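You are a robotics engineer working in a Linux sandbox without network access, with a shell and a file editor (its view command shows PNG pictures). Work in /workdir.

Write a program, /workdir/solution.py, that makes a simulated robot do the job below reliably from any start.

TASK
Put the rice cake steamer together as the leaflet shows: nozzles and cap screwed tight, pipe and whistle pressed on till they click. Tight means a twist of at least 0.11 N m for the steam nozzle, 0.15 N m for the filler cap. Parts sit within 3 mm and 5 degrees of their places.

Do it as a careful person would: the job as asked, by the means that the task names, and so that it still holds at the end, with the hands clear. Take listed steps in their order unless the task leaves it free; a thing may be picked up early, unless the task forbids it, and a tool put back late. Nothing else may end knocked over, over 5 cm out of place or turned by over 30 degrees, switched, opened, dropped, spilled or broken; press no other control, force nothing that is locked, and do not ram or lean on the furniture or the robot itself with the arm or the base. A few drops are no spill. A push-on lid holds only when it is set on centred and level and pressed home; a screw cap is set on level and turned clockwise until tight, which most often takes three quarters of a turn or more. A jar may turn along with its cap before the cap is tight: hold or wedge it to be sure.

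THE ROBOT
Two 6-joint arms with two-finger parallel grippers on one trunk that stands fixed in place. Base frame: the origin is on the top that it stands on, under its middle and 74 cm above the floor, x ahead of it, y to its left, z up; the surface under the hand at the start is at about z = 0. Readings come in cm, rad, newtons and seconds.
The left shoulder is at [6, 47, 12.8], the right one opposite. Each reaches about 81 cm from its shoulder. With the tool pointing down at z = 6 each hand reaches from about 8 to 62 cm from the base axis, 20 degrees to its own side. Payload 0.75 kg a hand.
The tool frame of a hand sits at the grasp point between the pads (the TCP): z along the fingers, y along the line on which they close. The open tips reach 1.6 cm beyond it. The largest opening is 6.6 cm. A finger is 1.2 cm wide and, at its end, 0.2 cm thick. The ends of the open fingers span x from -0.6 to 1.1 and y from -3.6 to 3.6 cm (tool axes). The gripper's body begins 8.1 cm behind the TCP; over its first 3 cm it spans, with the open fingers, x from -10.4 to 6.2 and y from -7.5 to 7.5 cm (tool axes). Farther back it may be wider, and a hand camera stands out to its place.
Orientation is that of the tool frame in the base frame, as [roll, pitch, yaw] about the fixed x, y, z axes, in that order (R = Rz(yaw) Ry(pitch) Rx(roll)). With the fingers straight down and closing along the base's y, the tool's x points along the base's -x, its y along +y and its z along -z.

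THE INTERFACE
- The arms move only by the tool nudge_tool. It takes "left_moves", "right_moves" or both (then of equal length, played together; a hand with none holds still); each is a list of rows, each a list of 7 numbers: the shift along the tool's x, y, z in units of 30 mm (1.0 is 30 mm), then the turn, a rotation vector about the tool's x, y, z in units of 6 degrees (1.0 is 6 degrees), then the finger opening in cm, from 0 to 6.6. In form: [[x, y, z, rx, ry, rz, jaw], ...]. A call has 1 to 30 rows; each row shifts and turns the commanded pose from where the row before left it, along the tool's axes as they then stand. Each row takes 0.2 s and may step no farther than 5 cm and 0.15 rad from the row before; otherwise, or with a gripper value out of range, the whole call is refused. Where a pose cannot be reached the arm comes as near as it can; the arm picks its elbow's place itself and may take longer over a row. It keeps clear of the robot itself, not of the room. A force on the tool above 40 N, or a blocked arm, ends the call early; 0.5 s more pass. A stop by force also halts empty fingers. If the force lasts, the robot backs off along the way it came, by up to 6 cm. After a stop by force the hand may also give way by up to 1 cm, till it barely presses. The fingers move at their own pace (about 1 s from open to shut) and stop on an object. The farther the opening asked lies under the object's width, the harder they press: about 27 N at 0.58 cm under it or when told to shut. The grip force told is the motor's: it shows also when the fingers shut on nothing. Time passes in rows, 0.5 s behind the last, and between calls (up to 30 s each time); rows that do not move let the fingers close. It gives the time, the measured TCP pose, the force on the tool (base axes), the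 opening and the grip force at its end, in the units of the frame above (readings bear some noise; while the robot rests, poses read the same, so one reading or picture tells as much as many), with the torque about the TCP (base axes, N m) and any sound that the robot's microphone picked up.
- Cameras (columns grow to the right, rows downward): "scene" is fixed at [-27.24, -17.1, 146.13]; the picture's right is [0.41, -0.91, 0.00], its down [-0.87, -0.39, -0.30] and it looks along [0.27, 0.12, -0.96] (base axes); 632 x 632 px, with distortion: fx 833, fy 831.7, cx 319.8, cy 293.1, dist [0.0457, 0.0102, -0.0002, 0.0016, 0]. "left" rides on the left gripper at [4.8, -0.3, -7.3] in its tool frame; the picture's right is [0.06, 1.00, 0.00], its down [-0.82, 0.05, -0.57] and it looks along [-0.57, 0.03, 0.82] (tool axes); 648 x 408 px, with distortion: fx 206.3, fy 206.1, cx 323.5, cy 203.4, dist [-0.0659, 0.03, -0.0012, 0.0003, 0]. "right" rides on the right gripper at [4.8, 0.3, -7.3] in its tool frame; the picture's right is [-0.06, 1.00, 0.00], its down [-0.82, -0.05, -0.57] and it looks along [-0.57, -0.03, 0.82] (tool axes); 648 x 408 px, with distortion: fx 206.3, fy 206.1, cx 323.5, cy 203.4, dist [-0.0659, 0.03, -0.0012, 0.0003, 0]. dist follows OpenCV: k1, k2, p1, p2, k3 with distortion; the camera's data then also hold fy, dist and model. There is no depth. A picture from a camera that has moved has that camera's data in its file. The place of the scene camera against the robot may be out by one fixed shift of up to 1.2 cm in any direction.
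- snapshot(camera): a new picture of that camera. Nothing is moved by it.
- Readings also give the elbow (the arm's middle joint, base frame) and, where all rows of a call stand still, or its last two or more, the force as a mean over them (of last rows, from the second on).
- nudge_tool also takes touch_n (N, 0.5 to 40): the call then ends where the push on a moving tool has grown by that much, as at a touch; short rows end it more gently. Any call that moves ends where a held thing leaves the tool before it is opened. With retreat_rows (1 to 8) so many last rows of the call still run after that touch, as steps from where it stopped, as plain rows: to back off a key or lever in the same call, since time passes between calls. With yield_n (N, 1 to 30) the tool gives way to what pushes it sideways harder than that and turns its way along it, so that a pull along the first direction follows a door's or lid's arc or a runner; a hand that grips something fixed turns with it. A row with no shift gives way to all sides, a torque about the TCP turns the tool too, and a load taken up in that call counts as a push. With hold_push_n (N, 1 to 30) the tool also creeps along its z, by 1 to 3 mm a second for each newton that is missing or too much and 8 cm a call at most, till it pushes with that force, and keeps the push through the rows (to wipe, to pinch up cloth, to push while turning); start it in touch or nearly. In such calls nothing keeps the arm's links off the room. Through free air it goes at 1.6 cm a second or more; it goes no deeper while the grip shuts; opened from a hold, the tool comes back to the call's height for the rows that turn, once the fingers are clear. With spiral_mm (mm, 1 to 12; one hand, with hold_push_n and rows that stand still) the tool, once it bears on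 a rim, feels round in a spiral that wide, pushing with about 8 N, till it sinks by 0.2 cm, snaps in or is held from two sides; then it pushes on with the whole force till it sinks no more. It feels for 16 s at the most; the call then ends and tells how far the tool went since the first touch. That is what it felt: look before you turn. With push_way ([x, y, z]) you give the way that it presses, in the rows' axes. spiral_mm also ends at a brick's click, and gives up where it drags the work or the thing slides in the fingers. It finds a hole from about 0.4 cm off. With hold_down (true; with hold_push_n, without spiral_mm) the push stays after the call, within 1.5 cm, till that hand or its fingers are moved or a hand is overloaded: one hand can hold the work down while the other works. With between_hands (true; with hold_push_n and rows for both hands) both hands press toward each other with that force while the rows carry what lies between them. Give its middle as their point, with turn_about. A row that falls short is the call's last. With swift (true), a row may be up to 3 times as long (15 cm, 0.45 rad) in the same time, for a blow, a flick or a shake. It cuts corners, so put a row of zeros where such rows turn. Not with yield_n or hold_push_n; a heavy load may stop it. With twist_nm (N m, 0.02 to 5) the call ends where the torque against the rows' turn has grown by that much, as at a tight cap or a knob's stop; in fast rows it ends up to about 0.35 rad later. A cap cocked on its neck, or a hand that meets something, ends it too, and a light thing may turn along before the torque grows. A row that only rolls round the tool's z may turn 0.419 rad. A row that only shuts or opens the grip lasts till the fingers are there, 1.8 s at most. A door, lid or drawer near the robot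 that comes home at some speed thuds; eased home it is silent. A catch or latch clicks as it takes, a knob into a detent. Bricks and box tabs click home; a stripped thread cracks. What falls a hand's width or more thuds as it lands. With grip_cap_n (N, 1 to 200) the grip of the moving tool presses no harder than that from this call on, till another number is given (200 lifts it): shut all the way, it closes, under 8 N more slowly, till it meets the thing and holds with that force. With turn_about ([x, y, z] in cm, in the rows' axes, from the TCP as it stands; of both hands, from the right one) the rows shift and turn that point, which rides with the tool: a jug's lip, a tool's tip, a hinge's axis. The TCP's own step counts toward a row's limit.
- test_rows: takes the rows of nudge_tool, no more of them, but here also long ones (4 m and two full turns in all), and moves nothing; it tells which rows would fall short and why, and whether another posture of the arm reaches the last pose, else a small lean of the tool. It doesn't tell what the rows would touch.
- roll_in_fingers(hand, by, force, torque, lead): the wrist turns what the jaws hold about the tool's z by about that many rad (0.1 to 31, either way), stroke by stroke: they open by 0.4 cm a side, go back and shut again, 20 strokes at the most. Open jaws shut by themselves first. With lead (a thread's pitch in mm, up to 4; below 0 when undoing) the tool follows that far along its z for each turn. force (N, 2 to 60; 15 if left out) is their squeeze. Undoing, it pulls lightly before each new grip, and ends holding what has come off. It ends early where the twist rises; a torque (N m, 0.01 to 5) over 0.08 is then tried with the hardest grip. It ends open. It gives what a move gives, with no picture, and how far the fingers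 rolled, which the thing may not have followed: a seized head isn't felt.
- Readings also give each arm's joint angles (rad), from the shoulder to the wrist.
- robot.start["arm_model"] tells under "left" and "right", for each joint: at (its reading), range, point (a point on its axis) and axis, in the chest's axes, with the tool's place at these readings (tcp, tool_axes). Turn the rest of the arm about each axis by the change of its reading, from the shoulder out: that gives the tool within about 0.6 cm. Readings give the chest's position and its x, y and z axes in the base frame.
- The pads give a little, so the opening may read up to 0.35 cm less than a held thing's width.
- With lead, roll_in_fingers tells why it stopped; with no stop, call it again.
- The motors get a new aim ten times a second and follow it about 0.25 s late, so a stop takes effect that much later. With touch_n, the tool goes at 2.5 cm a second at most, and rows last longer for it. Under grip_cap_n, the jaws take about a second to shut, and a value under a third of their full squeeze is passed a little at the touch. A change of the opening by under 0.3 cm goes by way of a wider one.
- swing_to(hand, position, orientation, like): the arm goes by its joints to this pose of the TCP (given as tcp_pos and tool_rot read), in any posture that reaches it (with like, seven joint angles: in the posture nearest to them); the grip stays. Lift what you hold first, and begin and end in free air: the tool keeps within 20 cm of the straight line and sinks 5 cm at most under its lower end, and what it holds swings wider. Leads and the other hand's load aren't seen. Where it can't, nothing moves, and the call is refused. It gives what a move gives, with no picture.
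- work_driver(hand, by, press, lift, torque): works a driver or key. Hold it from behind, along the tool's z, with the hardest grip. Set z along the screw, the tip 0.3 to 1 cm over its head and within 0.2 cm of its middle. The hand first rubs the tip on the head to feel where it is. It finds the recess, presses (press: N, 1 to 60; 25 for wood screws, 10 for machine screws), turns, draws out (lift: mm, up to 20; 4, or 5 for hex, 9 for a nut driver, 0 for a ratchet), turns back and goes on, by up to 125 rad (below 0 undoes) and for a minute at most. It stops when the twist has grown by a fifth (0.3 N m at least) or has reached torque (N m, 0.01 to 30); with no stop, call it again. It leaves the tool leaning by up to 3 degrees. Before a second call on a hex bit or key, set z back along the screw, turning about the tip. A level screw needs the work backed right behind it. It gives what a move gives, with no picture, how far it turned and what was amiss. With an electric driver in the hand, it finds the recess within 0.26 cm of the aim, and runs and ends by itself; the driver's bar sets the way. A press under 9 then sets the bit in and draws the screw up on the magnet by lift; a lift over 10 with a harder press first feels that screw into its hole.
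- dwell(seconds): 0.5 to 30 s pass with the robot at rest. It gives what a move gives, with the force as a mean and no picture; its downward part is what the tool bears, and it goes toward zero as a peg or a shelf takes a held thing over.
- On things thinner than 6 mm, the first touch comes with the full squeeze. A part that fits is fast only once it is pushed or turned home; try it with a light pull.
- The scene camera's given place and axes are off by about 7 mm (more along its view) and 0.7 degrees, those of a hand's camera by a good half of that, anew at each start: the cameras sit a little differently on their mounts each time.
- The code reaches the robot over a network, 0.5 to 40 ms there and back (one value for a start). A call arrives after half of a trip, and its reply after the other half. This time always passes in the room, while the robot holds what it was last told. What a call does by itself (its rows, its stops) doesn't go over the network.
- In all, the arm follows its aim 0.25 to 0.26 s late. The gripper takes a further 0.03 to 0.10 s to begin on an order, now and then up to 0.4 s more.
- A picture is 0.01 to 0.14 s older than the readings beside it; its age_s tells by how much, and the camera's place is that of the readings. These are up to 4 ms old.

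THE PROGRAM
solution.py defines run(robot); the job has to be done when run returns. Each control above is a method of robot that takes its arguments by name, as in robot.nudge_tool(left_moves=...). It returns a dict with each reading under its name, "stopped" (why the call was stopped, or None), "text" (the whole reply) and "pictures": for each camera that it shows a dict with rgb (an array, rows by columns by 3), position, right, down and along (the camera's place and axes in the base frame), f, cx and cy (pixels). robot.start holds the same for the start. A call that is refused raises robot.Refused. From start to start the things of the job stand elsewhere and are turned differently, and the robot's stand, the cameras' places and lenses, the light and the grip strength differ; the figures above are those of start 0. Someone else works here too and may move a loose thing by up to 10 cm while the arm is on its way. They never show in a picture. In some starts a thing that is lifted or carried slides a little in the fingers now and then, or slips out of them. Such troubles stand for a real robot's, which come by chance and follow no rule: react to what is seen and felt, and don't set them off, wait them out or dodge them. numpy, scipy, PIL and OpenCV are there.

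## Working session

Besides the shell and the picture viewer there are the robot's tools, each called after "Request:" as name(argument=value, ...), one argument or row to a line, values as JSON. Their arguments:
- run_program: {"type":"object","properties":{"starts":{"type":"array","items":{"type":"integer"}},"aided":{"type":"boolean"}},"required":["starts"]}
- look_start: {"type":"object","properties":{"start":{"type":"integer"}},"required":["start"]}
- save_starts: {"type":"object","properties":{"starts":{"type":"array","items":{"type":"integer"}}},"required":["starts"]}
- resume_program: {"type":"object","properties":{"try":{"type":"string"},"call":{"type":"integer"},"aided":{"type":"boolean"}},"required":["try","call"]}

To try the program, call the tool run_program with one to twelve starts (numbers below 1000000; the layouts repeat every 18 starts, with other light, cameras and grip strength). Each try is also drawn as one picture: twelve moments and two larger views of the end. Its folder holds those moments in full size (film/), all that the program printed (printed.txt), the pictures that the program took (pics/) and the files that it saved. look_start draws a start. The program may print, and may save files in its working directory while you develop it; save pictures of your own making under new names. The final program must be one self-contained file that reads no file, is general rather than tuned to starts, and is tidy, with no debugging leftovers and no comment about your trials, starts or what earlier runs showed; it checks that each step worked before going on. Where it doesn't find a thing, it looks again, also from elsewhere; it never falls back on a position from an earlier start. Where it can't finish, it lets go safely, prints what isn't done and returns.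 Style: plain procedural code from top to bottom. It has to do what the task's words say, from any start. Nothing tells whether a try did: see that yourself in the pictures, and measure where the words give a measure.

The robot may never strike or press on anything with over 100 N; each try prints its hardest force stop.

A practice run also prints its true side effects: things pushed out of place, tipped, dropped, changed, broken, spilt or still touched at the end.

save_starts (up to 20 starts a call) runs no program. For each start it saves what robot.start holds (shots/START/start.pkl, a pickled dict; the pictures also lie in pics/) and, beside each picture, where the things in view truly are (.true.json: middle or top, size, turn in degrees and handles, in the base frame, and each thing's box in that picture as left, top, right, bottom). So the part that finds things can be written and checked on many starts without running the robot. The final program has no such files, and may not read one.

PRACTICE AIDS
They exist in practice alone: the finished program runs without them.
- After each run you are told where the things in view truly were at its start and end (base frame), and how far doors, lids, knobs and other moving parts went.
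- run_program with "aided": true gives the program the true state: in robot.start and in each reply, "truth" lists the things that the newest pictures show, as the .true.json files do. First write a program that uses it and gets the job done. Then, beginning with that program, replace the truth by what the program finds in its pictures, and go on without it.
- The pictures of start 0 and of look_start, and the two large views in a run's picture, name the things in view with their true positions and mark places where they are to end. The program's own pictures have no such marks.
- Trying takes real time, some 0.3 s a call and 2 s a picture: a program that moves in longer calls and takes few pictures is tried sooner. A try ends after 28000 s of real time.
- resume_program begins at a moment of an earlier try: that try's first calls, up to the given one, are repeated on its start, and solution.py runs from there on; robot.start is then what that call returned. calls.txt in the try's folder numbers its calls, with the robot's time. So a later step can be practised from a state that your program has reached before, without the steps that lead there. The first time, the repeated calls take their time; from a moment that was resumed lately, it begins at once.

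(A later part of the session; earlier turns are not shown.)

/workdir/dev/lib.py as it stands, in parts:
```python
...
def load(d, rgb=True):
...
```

```bash
cd /workdir && ls runs/046_start79 && wc -l runs/046_start79/calls.txt && tail -n 330 runs/046_start79/calls.txt | cut -c1-150 | awk '{print}' | head -120
```

```text
calls.txt
film
film.png
pics
printed.txt
solution.py
1003 runs/046_start79/calls.txt
674 1282.3 s test_rows
675 1282.3 s test_rows
676 1282.3 s test_rows
677 1282.4 s test_rows
678 1282.4 s test_rows
679 1282.5 s test_rows
680 1282.5 s test_rows
681 1282.5 s test_rows
682 1282.6 s test_rows
683 1282.6 s test_rows
684 1282.7 s test_rows
685 1282.7 s test_rows
686 1282.7 s test_rows
687 1282.8 s test_rows
688 1282.8 s test_rows
689 1282.8 s test_rows
690 1282.9 s test_rows
691 1282.9 s test_rows
692 1283.0 s test_rows
693 1283.0 s test_rows
694 1283.0 s test_rows
695 1283.1 s test_rows
696 1283.1 s test_rows
697 1283.2 s test_rows
698 1283.2 s test_rows
699 1283.2 s test_rows
700 1283.3 s test_rows
701 1283.3 s test_rows
702 1283.4 s test_rows
703 1283.4 s test_rows
704 1283.5 s test_rows
705 1283.5 s test_rows
706 1283.5 s test_rows
707 1283.6 s test_rows
708 1283.6 s test_rows
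709 1283.7 s test_rows
710 1283.7 s test_rows
711 1283.7 s test_rows
712 1283.8 s test_rows
713 1283.8 s test_rows
714 1283.9 s test_rows
715 1283.9 s test_rows
716 1284.1 s test_rows
717 1284.2 s test_rows
718 1284.2 s test_rows
719 1284.2 s test_rows
720 1284.3 s test_rows
721 1284.3 s test_rows
722 1284.3 s test_rows
723 1284.4 s test_rows
724 1284.4 s test_rows
725 1284.5 s test_rows
726 1284.5 s test_rows
727 1284.5 s test_rows
728 1284.6 s test_rows
729 1284.6 s test_rows
730 1284.7 s test_rows
731 1284.7 s test_rows
732 1284.7 s test_rows
733 1284.8 s test_rows
734 1284.8 s test_rows
735 1284.8 s test_rows
736 1284.9 s test_rows
737 1284.9 s test_rows
738 1285.0 s test_rows
739 1285.0 s test_rows
740 1285.1 s test_rows
741 1285.1 s test_rows
742 1285.1 s test_rows
743 1285.2 s test_rows
744 1285.2 s test_rows
745 1285.3 s test_rows
746 1285.3 s test_rows
747 1285.3 s test_rows
748 1285.4 s test_rows
749 1285.7 s test_rows
750 1285.7 s test_rows
751 1285.8 s test_rows
752 1285.8 s test_rows
753 1285.8 s test_rows
754 1285.9 s test_rows
755 1285.9 s test_rows
756 1285.9 s test_rows
757 1286.0 s test_rows
758 1286.0 s test_rows
759 1286.1 s test_rows
760 1286.1 s test_rows
761 1286.2 s test_rows
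762 1286.2 s test_rows
763 1286.2 s test_rows
764 1286.3 s test_rows
765 1286.3 s test_rows
766 1286.3 s test_rows
767 1286.4 s test_rows
768 1286.4 s test_rows
769 1286.5 s test_rows
770 1286.5 s test_rows
771 1286.5 s test_rows
772 1286.6 s test_rows
773 1286.6 s test_rows
774 1286.9 s test_rows
775 1286.9 s test_rows
776 1287.0 s test_rows
777 1287.0 s test_rows
778 1287.0 s test_rows
779 1287.1 s test_rows
780 1287.1 s test_rows
781 1287.2 s test_rows
782 1287.2 s test_rows
783 1287.3 s test_rows
784 1287.3 s test_rows
785 1287.3 s test_rows
786 1287.4 s test_rows
787 1287.4 s test_rows
788 1287.5 s test_rows
789 1287.5 s test_rows
790 1287.5 s test_rows
791 1287.6 s test_rows
792 1287.6 s test_rows
793 1287.7 s test_rows
```

```bash
cd /workdir && awk '{k=$4; if(k!=p){if(p)print s, n, p; s=$1" "$2; n=0} n++; p=k} END{print s,n,p}' runs/046_start79/calls.txt | tail -n 75; ls runs/046_start79/pics | tail -n 12; ls runs/046_start79/pics | wc -l; cat runs/046_start79/printed.txt | head -3
```

```text
621 1225.0 3 nudge_tool
624 1228.5 1 snapshot
625 1229.1 1 test_rows
626 1236.9 1 nudge_tool
627 1236.9 1 snapshot
628 1238.5 4 nudge_tool
632 1242.0 1 snapshot
633 1244.4 1 nudge_tool
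634 1244.4 1 snapshot
635 1245.8 2 nudge_tool
637 1247.9 1 snapshot
638 1248.1 1 test_rows
639 1254.5 1 nudge_tool
640 1254.5 1 snapshot
641 1256.3 2 nudge_tool
643 1257.5 1 snapshot
644 1259.3 4 nudge_tool
648 1264.0 1 snapshot
649 1264.4 1 test_rows
650 1271.6 1 nudge_tool
651 1271.7 1 snapshot
652 1273.3 3 nudge_tool
655 1275.7 1 snapshot
656 1278.1 1 nudge_tool
657 1278.1 1 snapshot
658 1279.5 2 nudge_tool
660 1281.5 1 snapshot
661 1281.7 173 test_rows
834 1293.3 1 nudge_tool
835 1293.3 1 snapshot
836 1294.9 1 nudge_tool
837 1294.9 1 snapshot
838 1296.7 4 nudge_tool
842 1301.4 1 snapshot
843 1301.8 1 test_rows
844 1308.3 1 nudge_tool
845 1308.3 1 snapshot
846 1310.3 3 nudge_tool
849 1312.7 1 snapshot
850 1315.0 1 nudge_tool
851 1315.1 1 snapshot
852 1316.4 2 nudge_tool
854 1318.4 1 snapshot
855 1318.6 1 test_rows
856 1324.7 1 nudge_tool
857 1324.7 1 snapshot
858 1326.5 1 nudge_tool
859 1326.5 1 snapshot
860 1328.2 4 nudge_tool
864 1333.0 1 snapshot
865 1333.9 1 test_rows
866 1340.6 1 nudge_tool
867 1340.6 1 snapshot
868 1340.7 1 test_rows
869 1345.1 1 nudge_tool
870 1345.1 1 snapshot
871 1346.5 1 test_rows
872 1350.1 1 nudge_tool
873 1350.1 1 snapshot
874 1351.9 1 test_rows
875 1359.3 1 nudge_tool
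876 1359.3 1 snapshot
877 1360.5 5 nudge_tool
882 1365.3 1 snapshot
883 1366.7 1 nudge_tool
884 1366.8 1 snapshot
885 1368.1 2 nudge_tool
887 1370.1 93 test_rows
980 1375.7 1 nudge_tool
981 1375.7 1 snapshot
982 1377.3 1 nudge_tool
983 1377.3 1 snapshot
984 1378.9 3 nudge_tool
987 1382.5 1 snapshot
988 1384.2 16 nudge_tool
922_left.json
922_left.png
925_left.json
925_left.png
929_left.json
929_left.png
932_left.json
932_left.png
938_left.json
938_left.png
940_left.json
940_left.png
326
Trouble: the hand has no room at the place of the lid
Trouble: the hand has no room at the place of the lid
Trouble: the hand has no room at the place of the lid
```

```bash
cd /workdir && cat src/a_base.py; cat mont.py | head -40
```

```text
"""Assembles the rice cake steamer in the order of its leaflet.

Each hand first looks round with its camera. That finds the boiler and the parts, and calibrates the arm.
Then part after part is picked up, measured in the fingers, put on, screwed tight or pressed till it clicks,
and checked. After any trouble the robot looks anew where things are, and takes the step up again.
Lengths are in cm; poses are 4 x 4 matrices in the base frame.
"""
import re
from collections import namedtuple
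from itertools import chain, product

import cv2
import numpy as np
from scipy.ndimage import gaussian_filter, maximum_filter
from scipy.optimize import least_squares
from scipy.spatial.transform import Rotation

# Every part is a solid of revolution. wall: (radius, height) from the foot up; rims: the corners of
# the wall that show as a crease; bore, socket: radius of the hole in its top and in its foot;
# tint: middle and spread of log(R/G) and log(G/B) in white light; lies: its tilt on its side, if not 90.
BRASS, STEEL = (0.25, 1.0, 0.2, 0.6), (0.0, 0.03, 0.13, 0.2)
SHAPES = {
    "ring": dict(wall=[(1.89, 0), (1.89, 0.48)], bore=1.35, socket=1.35, rims=[1], tint=(0.95, 0.2, 0.4, 0.25)),
    "cap": dict(wall=[(1.855, 0), (1.855, 1.98)], bore=0, socket=1.35, rims=[1], tint=STEEL),
    "nozzle": dict(wall=[(1.96, 0), (1.96, 1.2), (1.46, 1.201), (1.46, 2.2), (1.21, 2.6)], bore=0, socket=0.52,
                   rims=[1, 4], tint=BRASS, lies=113),
    "pipe": dict(wall=[(0.625, 0), (0.625, 6.5)], bore=0.42, socket=0.42, rims=[1], tint=(0.48, 0.52, 0.36, 0.42)),
    "whistle": dict(wall=[(1.08, 0), (1.08, 2.15), (0.49, 2.74)], bore=0.19, socket=0.68, rims=[1, 2], tint=STEEL),
    "mould": dict(wall=[(2.04, 0), (2.04, 7.0)], bore=1.51, socket=1.51, rims=[1], tint=(0.2, 0.55, 0.15, 0.3)),
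    "lid": dict(wall=[(1.15, 0), (1.45, 0.799), (2.09, 0.8), (2.09, 1.17), (0.82, 1.35), (0.82, 2.95), (0.6, 3.1)],
                bore=0, rims=[3, 4], tint=(0.48, 0.33, 0.22, 0.22), lies=127),
    "upturned cap": dict(wall=[(1.855, 0), (1.855, 1.98)], bore=1.35, rims=[1], tint=STEEL),
    "upturned nozzle": dict(wall=[(1.21, 0), (1.46, 0.4), (1.46, 1.399), (1.96, 1.4), (1.96, 2.6)], bore=0.52,
                            rims=[3, 4], tint=BRASS),
    "neck": dict(wall=[(1.31, 0), (1.31, 1.38), (1.05, 1.74)], bore=1.04, rims=[], tint=STEEL),
    "ringed neck": dict(wall=[(1.89, 0), (1.89, 0.48), (1.31, 0.481), (1.31, 1.38), (1.05, 1.74)], bore=1.04, rims=[1],
                        tint=STEEL),
    "stud": dict(wall=[(0.49, 0), (0.49, 0.78), (0.39, 0.95)], bore=0, rims=[], tint=BRASS),
    "spigot": dict(wall=[(0.38, 0), (0.38, 1.1), (0.3, 1.3)], bore=0, rims=[], tint=BRASS),
}
TUBES = ("ring", "pipe", "mould")  # alike at both ends
MAT, DECK = 0.8, 8.42  # heights of the mats and of the boiler's top
BODY, HANDLES = np.array([[0, 0, 0], [7.5, 14.1, DECK]]), np.array([[0, 0, 6.3], [3.8, 16.3, 0.7]])  # middle, half size
STUDS = [(-3.41, y) for y in (9.9, 3.3, -3.3, -9.9)]  # in the boiler's frame: x away from the robot
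NECK, SPIGOT = (4.0, 6.6), (4.0, -6.6)
STOCK = {"right": dict(nozzle=4, ring=1, cap=1, whistle=1, pipe=1), "left": dict(mould=4, lid=4)}
# The leaflet's steps: part, place on the boiler, height of the part's foot above the boiler's top.
JOB = ([("ring", NECK, 0), ("cap", NECK, 0.5)] + [("nozzle", stud, 0) for stud in STUDS]
       + [("pipe", SPIGOT, 0), ("whistle", SPIGOT, 5.4)]
       + [("mould", stud, 1.17) for stud in STUDS[::-1]] + [("lid", stud, 7.37) for stud in STUDS[::-1]])
THREADS = {"cap": (0.6, 0.15), "nozzle": (0.45, 0.11)}  # depth of the thread, twist that counts as tight (N m)
CLICKING = ("pipe", "whistle")
SNUG = ("ring", "cap", "nozzle", "pipe", "whistle")
# How the fingers take a part: radius there, height of their tips above its foot, force.
GRIPS = {"ring": (1.88, 0.12, 25), "cap": (1.87, 0.6, 20), "nozzle": (1.95, 0.35, 20), "pipe": (0.65, 3.5, 40),
         "whistle": (1.08, 0.5, 40), "mould": (2.04, 4.6, 15), "lid": (0.86, 1.65, 12),
         "upturned cap": (1.87, 0.4, 20), "upturned nozzle": (1.95, 1.2, 20)}
JOINTS = [0, 1, 3, 4, 5, 6]
STIFFNESS = np.array([43, 265, 227, 10.4, 37, 10.4])  # of the joints, N m a radian

UP = np.array([0, 0, 1.0])
inv, norm = np.linalg.inv, np.linalg.norm
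arms = {}
world = {}


class Trouble(Exception):
    """A step did not work out."""


# ---------------------------------------------------------------- geometry

def turn(vector):
    return cv2.Rodrigues(np.asarray(vector, float))[0]


def turn_of(R):
    return Rotation.from_matrix(R).as_rotvec()


def frame(position, R=np.eye(3)):
    T = np.eye(4)
    T[:3, :3], T[:3, 3] = R, position
    return T


def apply(T, points):
    return np.asarray(points) @ T[:3, :3].T + T[:3, 3]


def squared(columns):
    """The rotation matrix nearest to three rounded axes."""
    u, _, vt = np.linalg.svd(np.array(columns).T)
    return u @ vt


def planar(x, y, angle):
    return frame([x, y, 0], turn([0, 0, angle]))


def raised(pose, by):
    return frame([0, 0, by]) @ pose


def tipping(axis):
    """The shortest turn that takes the vertical onto an axis."""
    about = np.cross(UP, axis)
    return turn(about / (norm(about) + 1e-9) * np.arctan2(norm(about), axis[2]))


def pointing(yaw, lean=0):
    """Fingers down, the camera looking towards yaw, and the tips swung that way by lean (degrees)."""
    return turn([0, 0, np.radians(yaw)]) @ turn([0, -np.radians(lean), 0]) @ np.diag([-1.0, 1.0, -1.0])


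def height(kind):
    return SHAPES[kind]["wall"][-1][1]


def radius(kind):
    return max(r for r, _ in SHAPES[kind]["wall"])


def name_of(thing):
    """Which of the leaflet's parts a thing is; its kind tells the shape that it shows."""
    return thing.get("part", thing["kind"])


def foot_of(thing):
    return apply(world["boiler"], thing["at"]) if "at" in thing else thing["foot"]


def pose_of(thing):
    """Only a part that does not stand upright has an axis noted."""
    return frame(foot_of(thing), tipping(thing.get("axis", UP)))


def middle_of(thing):
    return apply(pose_of(thing), UP * height(thing["kind"]) / 2)


def stack(seat):
    """What stands on the boiler at a place, from the bottom up."""
    return [fitting for fitting in world["fittings"] if norm(fitting["at"][:2] - seat[:2]) < 1]


def in_sight():
    """The uppermost thing at each place on the boiler."""
    return [fitting for fitting in world["fittings"] if fitting is stack(fitting["at"])[-1]]


# ---------------------------------------------------------------- kinematics

def forward(arm, q):
    """Tool pose of the nominal arm, with each joint's axis and a point on it."""
    T, axes, points = np.eye(4), [], []
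    for axis, point, angle in zip(arm["axes"], arm["points"], q - arm["at"]):
        axes.append(T[:3, :3] @ axis)
        points.append(apply(T, point))
        R = turn(axis * angle)
        T = T @ frame(point - R @ point, R)
    return T @ arm["tool"], np.array(axes), np.array(points)


def inverse(arm, goal, q):
    """Joint angles near q that put the nominal arm's tool at a pose."""
    for _ in range(40):
        T, axes, points = forward(arm, q)
        error = np.r_[goal[:3, 3] - T[:3, 3], 20 * turn_of(goal[:3, :3] @ T[:3, :3].T)]
        if abs(error).max() < 1e-4:
            break
        J = np.c_[np.cross(axes, T[:3, 3] - points), 20 * axes].T
        q = q + np.clip(np.linalg.solve(J.T @ J + 0.01 * np.eye(6), J.T @ error), -0.3, 0.3)
    return q


def true_tool(arm, q):
    """arm['errors'] holds six joint offsets, the shift of the base, and the camera's shift and turn."""
    return arm["base"] @ frame(arm["errors"][6:9]) @ forward(arm, q + arm["errors"][:6])[0]


def true_mount(arm):
    return arm["mount"] @ frame(arm["errors"][9:12], turn(arm["errors"][12:]))


def joints_for(arm, pose, near):
    """Joint readings at which the tool truly is at a pose."""
    offsets = arm["errors"][:6]
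    return inverse(arm, frame(-arm["errors"][6:9]) @ inv(arm["base"]) @ pose, near + offsets) - offsets


def note(reply):
    """Takes the readings of a reply over."""
    for hand, arm in arms.items():
        R = Rotation.from_euler("xyz", reply[hand + "_tool_rot"]).as_matrix()
        arm["read"] = frame(reply[hand + "_tcp_pos"], R)
        arm["q"] = inverse(arm, arm["read"], np.array(reply[hand + "_joint angles"])[JOINTS])
        arm["width"] = reply[hand + "_grip_width"]
    world["heard"] += reply.get("heard") or ""
    return reply


def call(control, **arguments):
    try:
        return getattr(world["robot"], control)(**arguments)
    except world["robot"].Refused as refusal:
        raise Trouble("the robot refused: %s" % refusal)


def camera_pose(picture):
    return frame(picture["position"], squared([picture["right"], picture["down"], picture["along"]]))


def set_up(robot):
    """Starts the records of both arms and of the bare boiler, whose place is not known yet."""
    world.update(robot=robot, boiler=None, parts=[], tried=[], searched=[], heard="", busy="right",
                 fittings=[dict(kind="stud", at=np.r_[place, DECK]) for place in STUDS]
                 + [dict(kind="neck", at=np.r_[NECK, DECK]), dict(kind="spigot", at=np.r_[SPIGOT, DECK])])
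    chest = np.array(robot.start["chest position"]) * [0, 0, 1]
    for hand, side in (("right", -1), ("left", 1)):
        model = robot.start["arm_model"][hand]
        axes = np.array(model["axis"])[JOINTS]
        arms[hand] = dict(hand=hand, side=side, axes=axes / norm(axes, axis=1)[:, None],
                          points=np.array(model["point"])[JOINTS] + chest, at=np.array(model["at"])[JOINTS],
                          range=np.array(model["range"])[JOINTS],
                          tool=frame(model["tcp"] + chest, squared(model["tool_axes"])),
                          errors=np.zeros(15), base=np.eye(4), white=np.ones(3), bias=np.zeros(6), jaw=6.6, held=None)
    note(robot.start)
    for hand, arm in arms.items():
        arm["aim"], arm["clockwise"] = arm["read"], np.sign(arm["axes"][5] @ arm["tool"][:3, 2])
        picture = robot.start["pictures"][hand]
        arm["mount"] = inv(arm["read"]) @ camera_pose(picture)
        arm["lens"] = {key: picture[key] for key in ("f", "fy", "cx", "cy", "dist")}
        arm["lens"]["size"] = picture["rgb"].shape[:2]
import sys, cv2, numpy as np, glob, os
# usage: mont.py out cols scale [crop x0,y0,x1,y1] files...
def mont(out,files,cols=3,scale=1.0,crop=None,rot=True):
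    ims=[]
    for f in files:
        im=cv2.imread(f) if isinstance(f,str) else f
        if crop: im=im[crop[1]:crop[3],crop[0]:crop[2]]
        if rot and isinstance(f,str) and 'scene' not in f: im=im[::-1,::-1]
        im=cv2.resize(np.ascontiguousarray(im),None,fx=scale,fy=scale,interpolation=cv2.INTER_CUBIC if scale>1 else cv2.INTER_AREA)
        if isinstance(f,str): cv2.putText(im,os.path.basename(f)[:-4],(3,14),0,0.5,(255,0,255),1)
        ims.append(im)
    H=max(i.shape[0] for i in ims);W=max(i.shape[1] for i in ims)
    n=-(-len(ims)//cols); o=np.zeros((n*H,cols*W,3),np.uint8)
    for k,i in enumerate(ims): o[k//cols*H:k//cols*H+i.shape[0],k%cols*W:k%cols*W+i.shape[1]]=i
    cv2.imwrite(out,o)
if __name__=='__main__':
    a=sys.argv[1:]; crop=None
    if ',' in a[3]: crop=[int(x) for x in a.pop(3).split(',')]
    mont(a[0],a[3:],int(a[1]),float(a[2]),crop)
```

```bash
cd /workdir && ls runs/046_start79/pics | grep png | tail -n 42 | tr '\n' ' '; echo; grep -c snapshot runs/046_start79/calls.txt; sed -n 590,625p runs/046_start79/calls.txt | tr '\n' ';'; cat runs/046_start79/pics/940_left.json
```

```text
626_right.png 628_right.png 632_right.png 635_right.png 639_right.png 647_left.png 649_left.png 653_left.png 656_left.png 662_left.png 665_left.png 668_left.png 671_left.png 674_left.png 678_left.png 681_left.png 686_left.png 688_left.png 691_left.png 694_left.png 697_left.png 702_left.png 705_left.png 709_left.png 712_left.png 715_left.png 890_left.png 892_left.png 897_left.png 900_left.png 904_left.png 906_left.png 909_left.png 912_left.png 914_left.png 919_left.png 922_left.png 925_left.png 929_left.png 932_left.png 938_left.png 940_left.png 
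160
590 1181.1 s nudge_tool;591 1181.3 s test_rows;592 1185.1 s nudge_tool;593 1187.3 s nudge_tool;594 1187.3 s snapshot;595 1189.1 s nudge_tool;596 1189.1 s snapshot;597 1190.9 s nudge_tool;598 1192.6 s nudge_tool;599 1194.4 s nudge_tool;600 1194.4 s snapshot;601 1195.2 s test_rows;602 1203.4 s nudge_tool;603 1203.4 s snapshot;604 1205.2 s nudge_tool;605 1206.4 s nudge_tool;606 1207.5 s nudge_tool;607 1208.7 s nudge_tool;608 1209.8 s nudge_tool;609 1209.8 s snapshot;610 1212.2 s nudge_tool;611 1212.3 s snapshot;612 1213.7 s nudge_tool;613 1215.6 s nudge_tool;614 1215.6 s snapshot;615 1215.9 s test_rows;616 1220.2 s nudge_tool;617 1220.3 s snapshot;618 1222.1 s nudge_tool;619 1223.2 s nudge_tool;620 1223.2 s snapshot;621 1225.0 s nudge_tool;622 1226.8 s nudge_tool;623 1228.5 s nudge_tool;624 1228.5 s snapshot;625 1229.1 s test_rows;{"position": [21.12, 8.99, 18.14], "right": [0.9419, -0.3347, -0.0284], "down": [-0.2131, -0.6606, 0.7199], "along": [-0.2597, -0.672, -0.6935], "f": 206.3, "cx": 323.5, "cy": 203.4, "fy": 206.1, "dist": [-0.0659, 0.03, -0.0012, 0.0003, 0], "model": "radial", "age_s": 0.046}
```

```bash
cd /workdir && P=runs/046_start79/pics; ls $P | grep png | grep -E '^1[0-9]{3}' | tr '\n' ' '; python3 mont.py /tmp/a.png 4 0.6 $P/{705,709,712,715,890,892,897,900,904,906,909,912,914,919,922,925,929,932,938,940}_left.png $(ls $P/1[0-9][0-9][0-9]_left.png); python3 - <<'E'
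import json,glob
for n in (705,709,712,715,890,892,897,900,904,906,909,912,914,919,922,925,929,932,938,940):
    d=json.load(open(f'/workdir/runs/046_start79/pics/{n}_left.json')); print(n,d['position'],d['along'])
for f in sorted(glob.glob('/workdir/runs/046_start79/pics/1???_left.json')):
    d=json.load(open(f)); print(f[-14:],d['position'],d['along'])
E
```

```text
1037_left.png 1039_left.png 1043_left.png 705 [12.79, 9.42, 27.85] [0.3464, -0.4225, -0.8376]
709 [9.57, 11.1, 25.4] [0.3476, -0.4205, -0.838]
712 [9.59, 10.98, 23.28] [0.3433, -0.4227, -0.8388]
715 [9.65, 11.03, 27.71] [0.3432, -0.419, -0.8407]
890 [7.18, 34.46, 23.66] [0.0981, -0.1004, -0.9901]
892 [7.18, 34.5, 20.19] [0.0976, -0.1042, -0.9897]
897 [7.18, 34.55, 19.11] [0.0971, -0.0974, -0.9905]
900 [17.98, 11.51, 29.84] [0.0968, -0.1103, -0.9892]
904 [11.62, 13.87, 26.84] [0.098, -0.0953, -0.9906]
906 [11.58, 13.95, 24.88] [0.0918, -0.1005, -0.9907]
909 [11.54, 13.91, 29.33] [0.0894, -0.0883, -0.992]
912 [23.31, 30.88, 17.09] [0.5821, -0.4474, -0.6789]
914 [23.26, 30.89, 13.45] [0.5797, -0.4458, -0.682]
919 [23.37, 30.74, 13.33] [0.5827, -0.4424, -0.6817]
922 [21.04, 9.06, 21.21] [-0.2633, -0.674, -0.6903]
925 [16.41, 9.75, 31.72] [0.0605, -0.5216, -0.851]
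929 [12.08, 5.43, 32.17] [0.575, 0.1083, -0.8109]
932 [21.09, 9.09, 21.09] [-0.2639, -0.6699, -0.6939]
938 [21.08, 8.98, 18.68] [-0.2592, -0.6737, -0.692]
940 [21.12, 8.99, 18.14] [-0.2597, -0.672, -0.6935]
1037_left.json [22.83, 8.22, 24.49] [-0.479, -0.5552, -0.6799]
1039_left.json [22.89, 8.1, 20.92] [-0.4828, -0.5551, -0.6773]
1043_left.json [22.93, 8.06, 20.86] [-0.4843, -0.5524, -0.6784]
```

View /tmp/a.png

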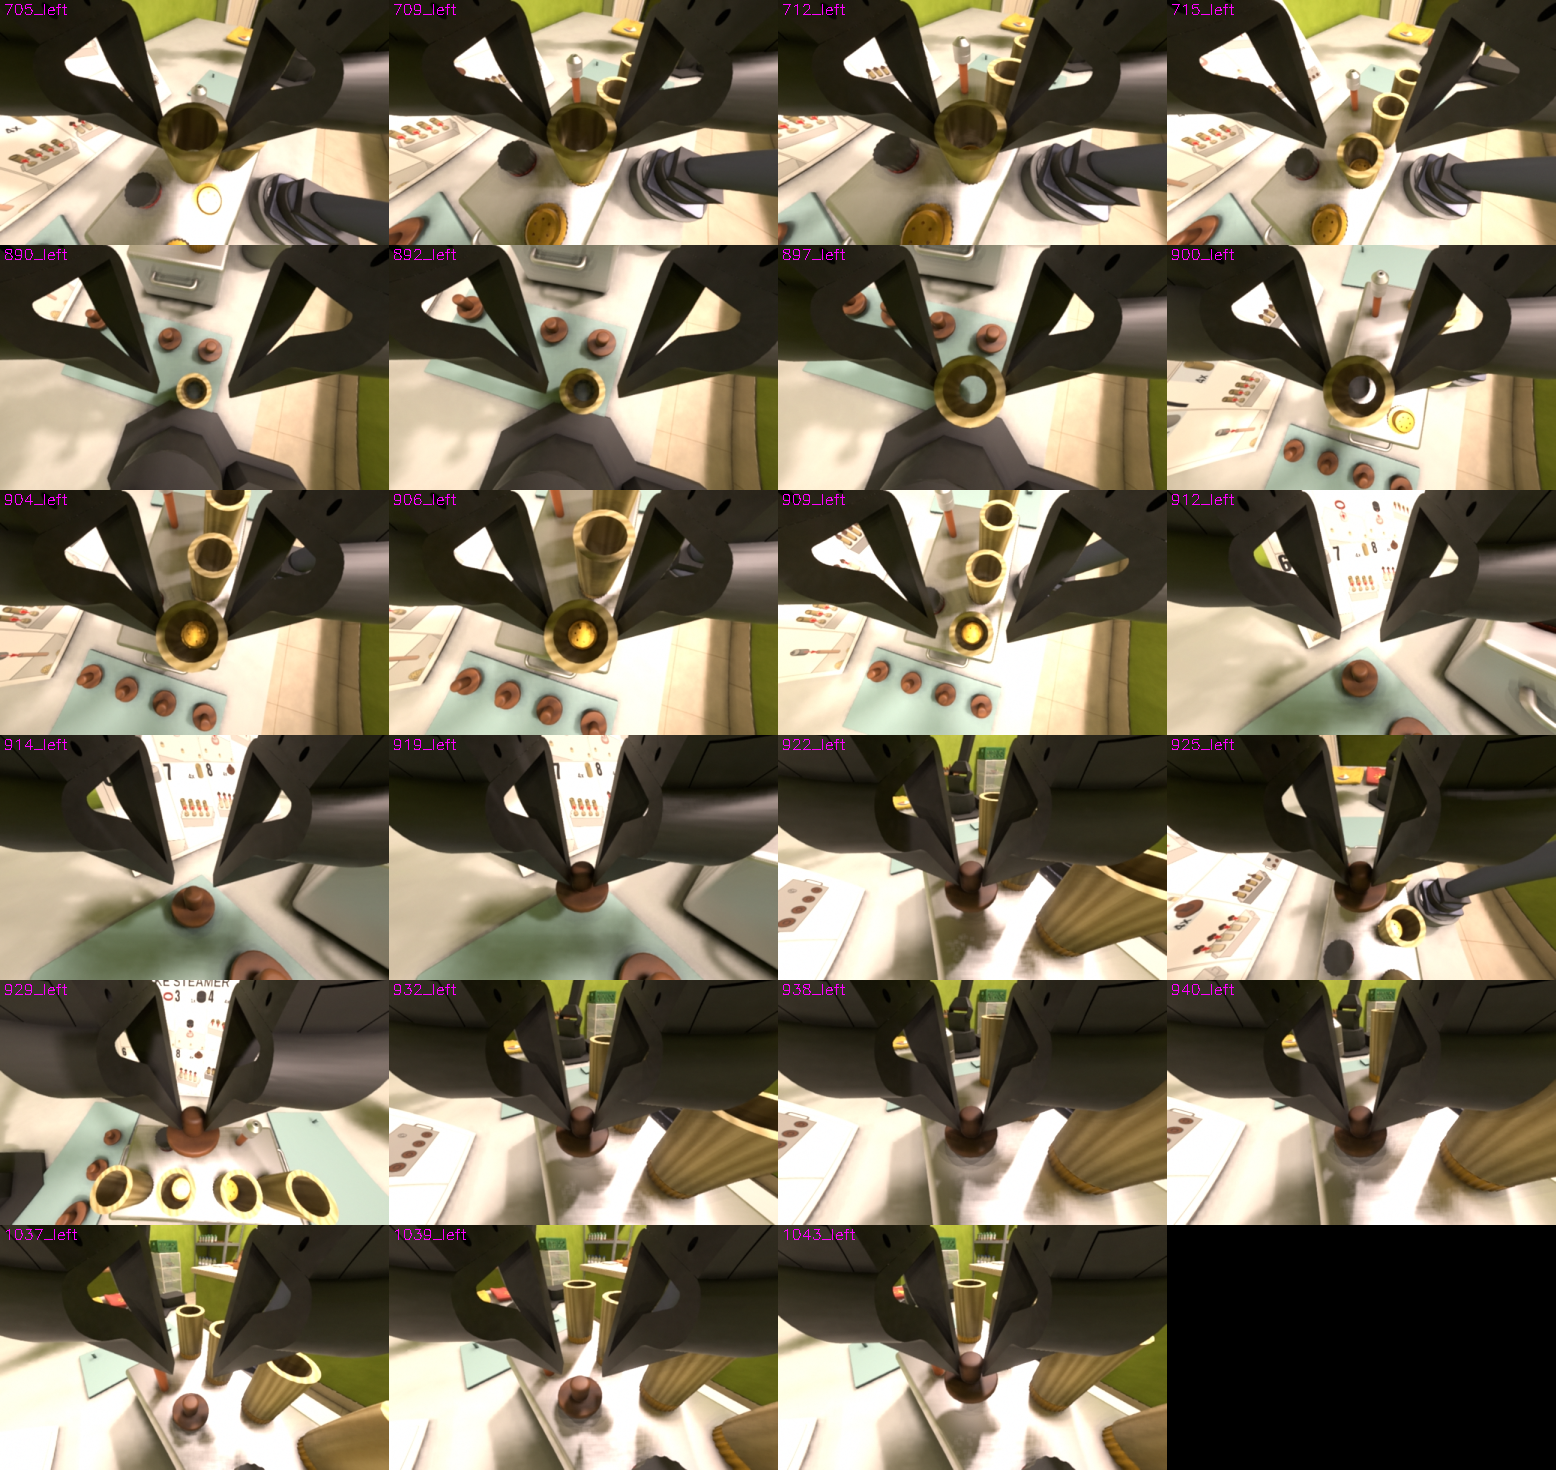

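Request:
save_starts(
  starts=[79],
)

```text
shots/79: start.pkl, pics/000_scene.true.json, pics/000_right.true.json, pics/000_left.true.json
```

```bash
cd /workdir && cat src/b_vision.py; cat build.py | head -50
```

```text
# ---------------------------------------------------------------- seeing

NARROW, WIDE = (2.5, 1.5, 1.25), (6, 3, 1.5, 1.25)  # how far to look for edges, round by round (pixels)
Hit = namedtuple("Hit", "foot axis quality free colour")


def pixels(view, points):
    """Where points of the base frame show in a picture."""
    X = apply(view["to_camera"], points)
    depth = np.maximum(X[..., 2], 0.5)
    x, y = np.clip(X[..., 0] / depth, -3, 3), np.clip(X[..., 1] / depth, -3, 3)
    k1, k2, p1, p2, k3 = view["dist"]
    r2 = x * x + y * y
    gain = 1 + r2 * (k1 + r2 * (k2 + r2 * k3))
    return np.stack([view["f"] * (x * gain + 2 * p1 * x * y + p2 * (r2 + 2 * x * x)) + view["cx"],
                     view["fy"] * (y * gain + p1 * (r2 + 2 * y * y) + 2 * p2 * x * y) + view["cy"]], -1)


def sample(image, uv, how=cv2.INTER_LINEAR):
    count = uv.size // 2
    grid = np.resize(uv.astype(np.float32), (count // 256 + 1, 256, 2))
    values = cv2.remap(image, grid, None, how).reshape(-1, *image.shape[2:])
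    return values[:count].reshape(*uv.shape[:-1], *image.shape[2:])


def circle(r, z, count):
    angle = np.linspace(0, 2 * np.pi, count, endpoint=False)
    return np.c_[r * np.cos(angle), r * np.sin(angle), np.full(count, z)]


def finger(side, width):
    """Points on the edges of one finger in the tool frame."""
    tip, waist, root = (1.55, -0.15, 0.9, 0.15), (-3, -0.9, 1.9, 1.85), (-6, -1.5, 2.4, 3.4)
    layers = np.r_[np.linspace(tip, waist, 4), np.linspace(waist, root, 3)[1:]]
    return np.array([[x, side * (width / 2 + out), z] for z, back, front, thick in layers
                     for x in np.linspace(back, front, 3) for out in (0, thick)])


def hull(kind, pose):
    return apply(pose, np.vstack([circle(radius(kind), z, 8) for z in (0, height(kind))]))


def blot(view, points):
    """Marks what some points enclose in a picture as hidden."""
    hull = cv2.convexHull(pixels(view, points).astype(np.int32))
    cv2.fillConvexPoly(view["free"], hull, 0)
    cv2.polylines(view["free"], [hull], True, 0, 7)


def view_from(arm, tool, width):
    """The hand camera at a tool pose, with the mask of what the fingers leave free."""
    eye = tool @ true_mount(arm)
    view = dict(arm["lens"], tool=tool, eye=eye, to_camera=inv(eye), free=np.zeros(arm["lens"]["size"], np.uint8))
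    view["free"][3:-3, 3:-3] = 1
    for side in (-1, 1):
        blot(view, apply(tool, finger(side, width)))
    return view


def develop(arm, view):
    """Gives a picture its calibrated pose and its colour layers."""
    view.update(view_from(arm, true_tool(arm, view["q"]), view["width"]))
    R, G, B = cv2.split(view["rgb"] / arm["white"].astype(np.float32))
    view["layers"] = np.dstack([(R + G + B) / 5, (R - G) * 1.2, (R + G) / 2 - B])
    view["tint"] = np.dstack([np.log((R + 6) / (G + 6)), np.log((G + 6) / (B + 6)), view["rgb"].max(2)])
    return view


def look(arm):
    view = dict(call("snapshot", camera=arm["hand"])["pictures"][arm["hand"]])
    view.update(q=inverse(arm, camera_pose(view) @ inv(arm["mount"]), arm["q"]), width=arm["width"])
    return develop(arm, view)


def outline(kind, eye):
    """Points and tangents of the edges of a part that show from eye, all in the part's frame."""
    shape = SHAPES[kind]
    wall, bore, top = np.array(shape["wall"]), shape["bore"], height(kind)
    rims = [(r, z, k in shape["rims"]) for k, (r, z) in enumerate(wall)] + [(bore, top, True)] * (bore > 0)
    if eye[2] < 0:
        rims = [(wall[0, 0], 0, True)] + rims[1:] + [(shape.get("socket"), 0, True)] * ("socket" in shape)
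    points, tangents, creases = [], [], []
    for r, z, crease in rims:
        points.append(circle(r, z, int(14 + 24 * r)))
        tangents.append(np.cross([0, 0, 1 / r], points[-1]))
        creases += [crease] * len(points[-1])
    for (r0, z0), (r1, z1) in zip(wall, wall[1:]):
        cosine = (r0 + (r1 - r0) / (z1 - z0) * (eye[2] - z0)) / (norm(eye[:2]) + 1e-6)
        if z1 - z0 > 0.25 and abs(cosine) < 1:
            count = int(1 + 4 * (z1 - z0))
            for angle in np.arctan2(eye[1], eye[0]) + np.arccos(cosine) * np.array([1, -1]):
                A, B = (np.array([r * np.cos(angle), r * np.sin(angle), z]) for r, z in ((r0, z0), (r1, z1)))
                points.append(A + (np.arange(count)[:, None] + 0.5) / count * (B - A))
                tangents.append(np.tile((B - A) / norm(B - A), (count, 1)))
                creases += [False] * count
    points, tangents = np.vstack(points), np.vstack(tangents)
    sight = (points - eye) / norm(points - eye, axis=1)[:, None]
    steps = np.geomspace(0.06, 7, 22)
    X = points[:, None] + np.r_[-steps, steps][:, None] * sight[:, None]
    r, z = np.hypot(X[..., 0], X[..., 1]), X[..., 2]
    solid = (z > 0.005) & (z < top - 0.005) & (r < np.interp(z, wall[:, 1], wall[:, 0]) - 0.005) & (r > bore * 1.01)
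    shows = ~solid[:, :22].any(1) & (~solid[:, 22:].any(1) | creases)
    return points[shows], tangents[shows]


def contour(view, kind, pose):
    """The outline of a part at pose: its points in the part's frame, their pixels and normals."""
    points, tangents = outline(kind, apply(inv(pose), view["eye"][:3, 3]))
    uv = pixels(view, apply(pose, points))
    along = pixels(view, apply(pose, points + 0.02 * tangents)) - uv
    return points, uv, along[:, ::-1] * [1, -1] / (norm(along, axis=1)[:, None] + 1e-9)


def colour_match(kind, tint):
    """From 0 to 1: how like the colour of a part these pixels are. Glare may be anything."""
    trust = np.clip(tint[..., 2:] / 150, 0.45, 1)  # shade has a colour of its own
    off = ((trust * (tint[..., :2] - SHAPES[kind]["tint"][:2]) / SHAPES[kind]["tint"][2:]) ** 2).sum(-1)
    return np.maximum(1 / (1 + off ** 2), 0.4 * (tint[..., 2] > 250))


def tinted(view, kind, pose, shifts):
    """The share of a part's body that has its colour, for each shift of the pose."""
    shape = SHAPES[kind]
    wall = np.array(shape["wall"])
    body = np.vstack([circle(0.6 * np.interp(z, wall[:, 1], wall[:, 0]) + 0.4 * shape["bore"], z, 8)
                      for z in np.array([0.2, 0.55, 0.9]) * height(kind)])
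    uv = pixels(view, apply(pose, body) + shifts[:, None])
    free = sample(view["free"], uv)
    return (colour_match(kind, sample(view["tint"], uv)) * free).sum(1) / np.maximum(free.sum(1), 10)


def nearest_edges(view, uv, normals, reach):
    """Distance along each normal to the likeliest edge, and that edge's strength."""
    steps = np.arange(-reach - 1, reach + 1.01, 0.25)
    line = uv[:, None] + steps[:, None] * normals[:, None]
    along = normals[:, None, ::-1] * [1, -1]
    profile = sum(sample(view["layers"], line + k * along, cv2.INTER_CUBIC) for k in (-0.8, 0, 0.8)) / 3
    slope, steps = norm(profile[:, 6:] - profile[:, :-6], axis=2), steps[4:-4]
    before, here, after = slope[:, :-2], slope[:, 1:-1], slope[:, 2:]
    merit = ((here >= after) & (here > before)) * np.sqrt(here) * np.exp(-0.5 * (steps / reach) ** 2)
    best = np.arange(len(uv)), merit.argmax(1)
    shift = 0.125 * (before - after) / np.minimum(before - 2 * here + after, -1e-6)
    return steps[best[1]] + np.clip(shift[best], -0.2, 0.2), here[best] * (merit[best] > 0)


def edge_terms(view, kind, pose, reach):
    """For each point of a part's outline: whether it is free, how it moves with the part's pose, how far its
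    likeliest edge is and how strong, and how near counts as on it."""
    middle = frame([0, 0, height(kind) / 2])
    points, uv, normals = contour(view, kind, pose)
    nudged = [pose @ middle @ frame(d[:3], turn(d[3:])) @ inv(middle) for d in 1e-3 * np.eye(6)]
    J = np.array([((pixels(view, apply(T, points)) - uv) * normals).sum(1) for T in nudged]).T * 1e3
    tolerance = np.hypot(0.75, 0.03 * view["f"] / norm((pose @ middle - view["eye"])[:3, 3]))
    return (sample(view["free"], uv, cv2.INTER_NEAREST) > 0, J, *nearest_edges(view, uv, normals, reach),
            np.full(len(uv), tolerance))


def fit(views, kind, pose, slack, reaches=NARROW):
    """Moves a part's pose onto the edges in the pictures. slack: how far it may shift and turn along and
    about its own axes. Returns the pose, the share of its free outline that met an edge, and the free share."""
    middle = frame([0, 0, height(kind) / 2])
    first, change = pose @ middle, np.zeros(6)
    for reach in reaches:
        free, *terms = map(np.concatenate, zip(*(edge_terms(view, kind, pose, reach) for view in views)))
        if free.sum() < 12:
            return pose, 0, 0
        J, gaps, strength, tolerance = (term[free] for term in terms)
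        J, step = J * slack, np.zeros(6)
        for _ in range(4):
            miss = gaps - J @ step
            weight = strength / (strength + 15) / (1 + (2 * miss / reach) ** 2)
            step = np.linalg.solve((J.T * weight) @ J + np.eye(6), (J.T * weight) @ gaps - change)
        change += step
        pose = first @ frame((change * slack)[:3], turn((change * slack)[3:])) @ inv(middle)
    return pose, np.mean(strength / (strength + 6) / (1 + (miss / tolerance) ** 2)), free.mean()


def outline_match(view, kind, pose, shifts, probe=1.3):
    """How well a part's outline lies on edges, to within probe pixels, for each shift of the pose."""
    points, _, normals = contour(view, kind, pose)
    thin = 1 + len(points) // 60
    uv, normals = pixels(view, apply(pose, points[::thin]) + shifts[:, None]), probe * normals[::thin]
    across, along = (norm(sample(view["layers"], uv + d) - sample(view["layers"], uv - d), axis=2)
                     for d in (normals, normals[:, ::-1] * [1, -1]))
    free = sample(view["free"], uv, cv2.INTER_NEAREST)
    return (free * (across - along) / (across + along + 15)).sum(1) / np.maximum(free.sum(1), 0.7 * len(normals))


def grid(span, step):
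    ticks = np.arange(-np.floor(span / step), span / step + 1e-6) * step
    return np.array([[x, y, 0] for x in ticks for y in ticks])


def locate(view, kind, near, span=1.5, axis=None):
    """Finds a part within span of a place: an upright one at that height, or one whose axis is about as given."""
    pose = frame(near, tipping(UP if axis is None else axis))
    shifts = grid(span, norm(near - view["eye"][:3, 3]) / view["f"] * 1.6)
    colour = tinted(view, kind, pose, shifts)
    shifts, colour = shifts[colour >= 0.3], colour[colour >= 0.3]
    edge = outline_match(view, kind, pose, shifts) if len(shifts) else np.zeros(1)
    if edge.max() <= 0.15:
        return None
    slack = np.array([1, 1, 0, 0, 0, 0] if axis is None else [0.1, 0.1, 0.1, 0.02, 0.02, 0])
    pose, quality, free = fit([view], kind, frame(shifts[np.argmax(edge * np.sqrt(colour))]) @ pose, slack)
    hit = Hit(pose[:3, 3], pose[:3, 2], quality, free, tinted(view, kind, pose, np.zeros((1, 3)))[0])
    return hit if hit.quality > 0.3 and hit.free > 0.6 and hit.colour > 0.3 else None


def detect(view, kind, z, span=24):
    """Feet of all upright parts of a kind that stand at height z in the picture, the clearest first."""
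    tiles = grid(span, 3) + np.r_[view["eye"][:2, 3], z]
    tiles = tiles[norm(tiles - view["eye"][:3, 3], axis=1) < 36]
    tiles = tiles[sample(view["free"], pixels(view, tiles + [0, 0, height(kind) / 2]), cv2.INTER_NEAREST) > 0]
    tiles = tiles[tinted(view, kind, np.eye(4), (tiles[:, None] + grid(1.5, 0.5)).reshape(-1, 3))
                  .reshape(len(tiles), -1).max(1) > 0.25] if len(tiles) else tiles
    found = []
    for hit in sorted(filter(None, (locate(view, kind, tile, 1.6) for tile in tiles)), key=lambda hit: -hit.quality):
        if all(norm(hit.foot - other.foot) > 1.6 * radius(kind) for other in found):
            found.append(hit)
    return found
# usage: build.py [experiment.py|-] [run_dir state]
import sys,glob,base64,pickle
a=sys.argv[1:]
s=''.join(open(f).read() for f in sorted(glob.glob('/workdir/src/*.py')))
if a and a[0]!='-': s+='\n\n'+open(a[0]).read()
st=None
if len(a)>2:
    b=open(f'/workdir/runs/{a[1]}/state_{a[2]}.pkl','rb').read();st=base64.b64encode(b).decode();print('resume at call',pickle.loads(b)[0])
s+='\n_STATE = %r\n'%st+open('/workdir/dev/wrap.py').read()
compile(s,'s','exec');open('/workdir/solution.py','w').write(s)
```

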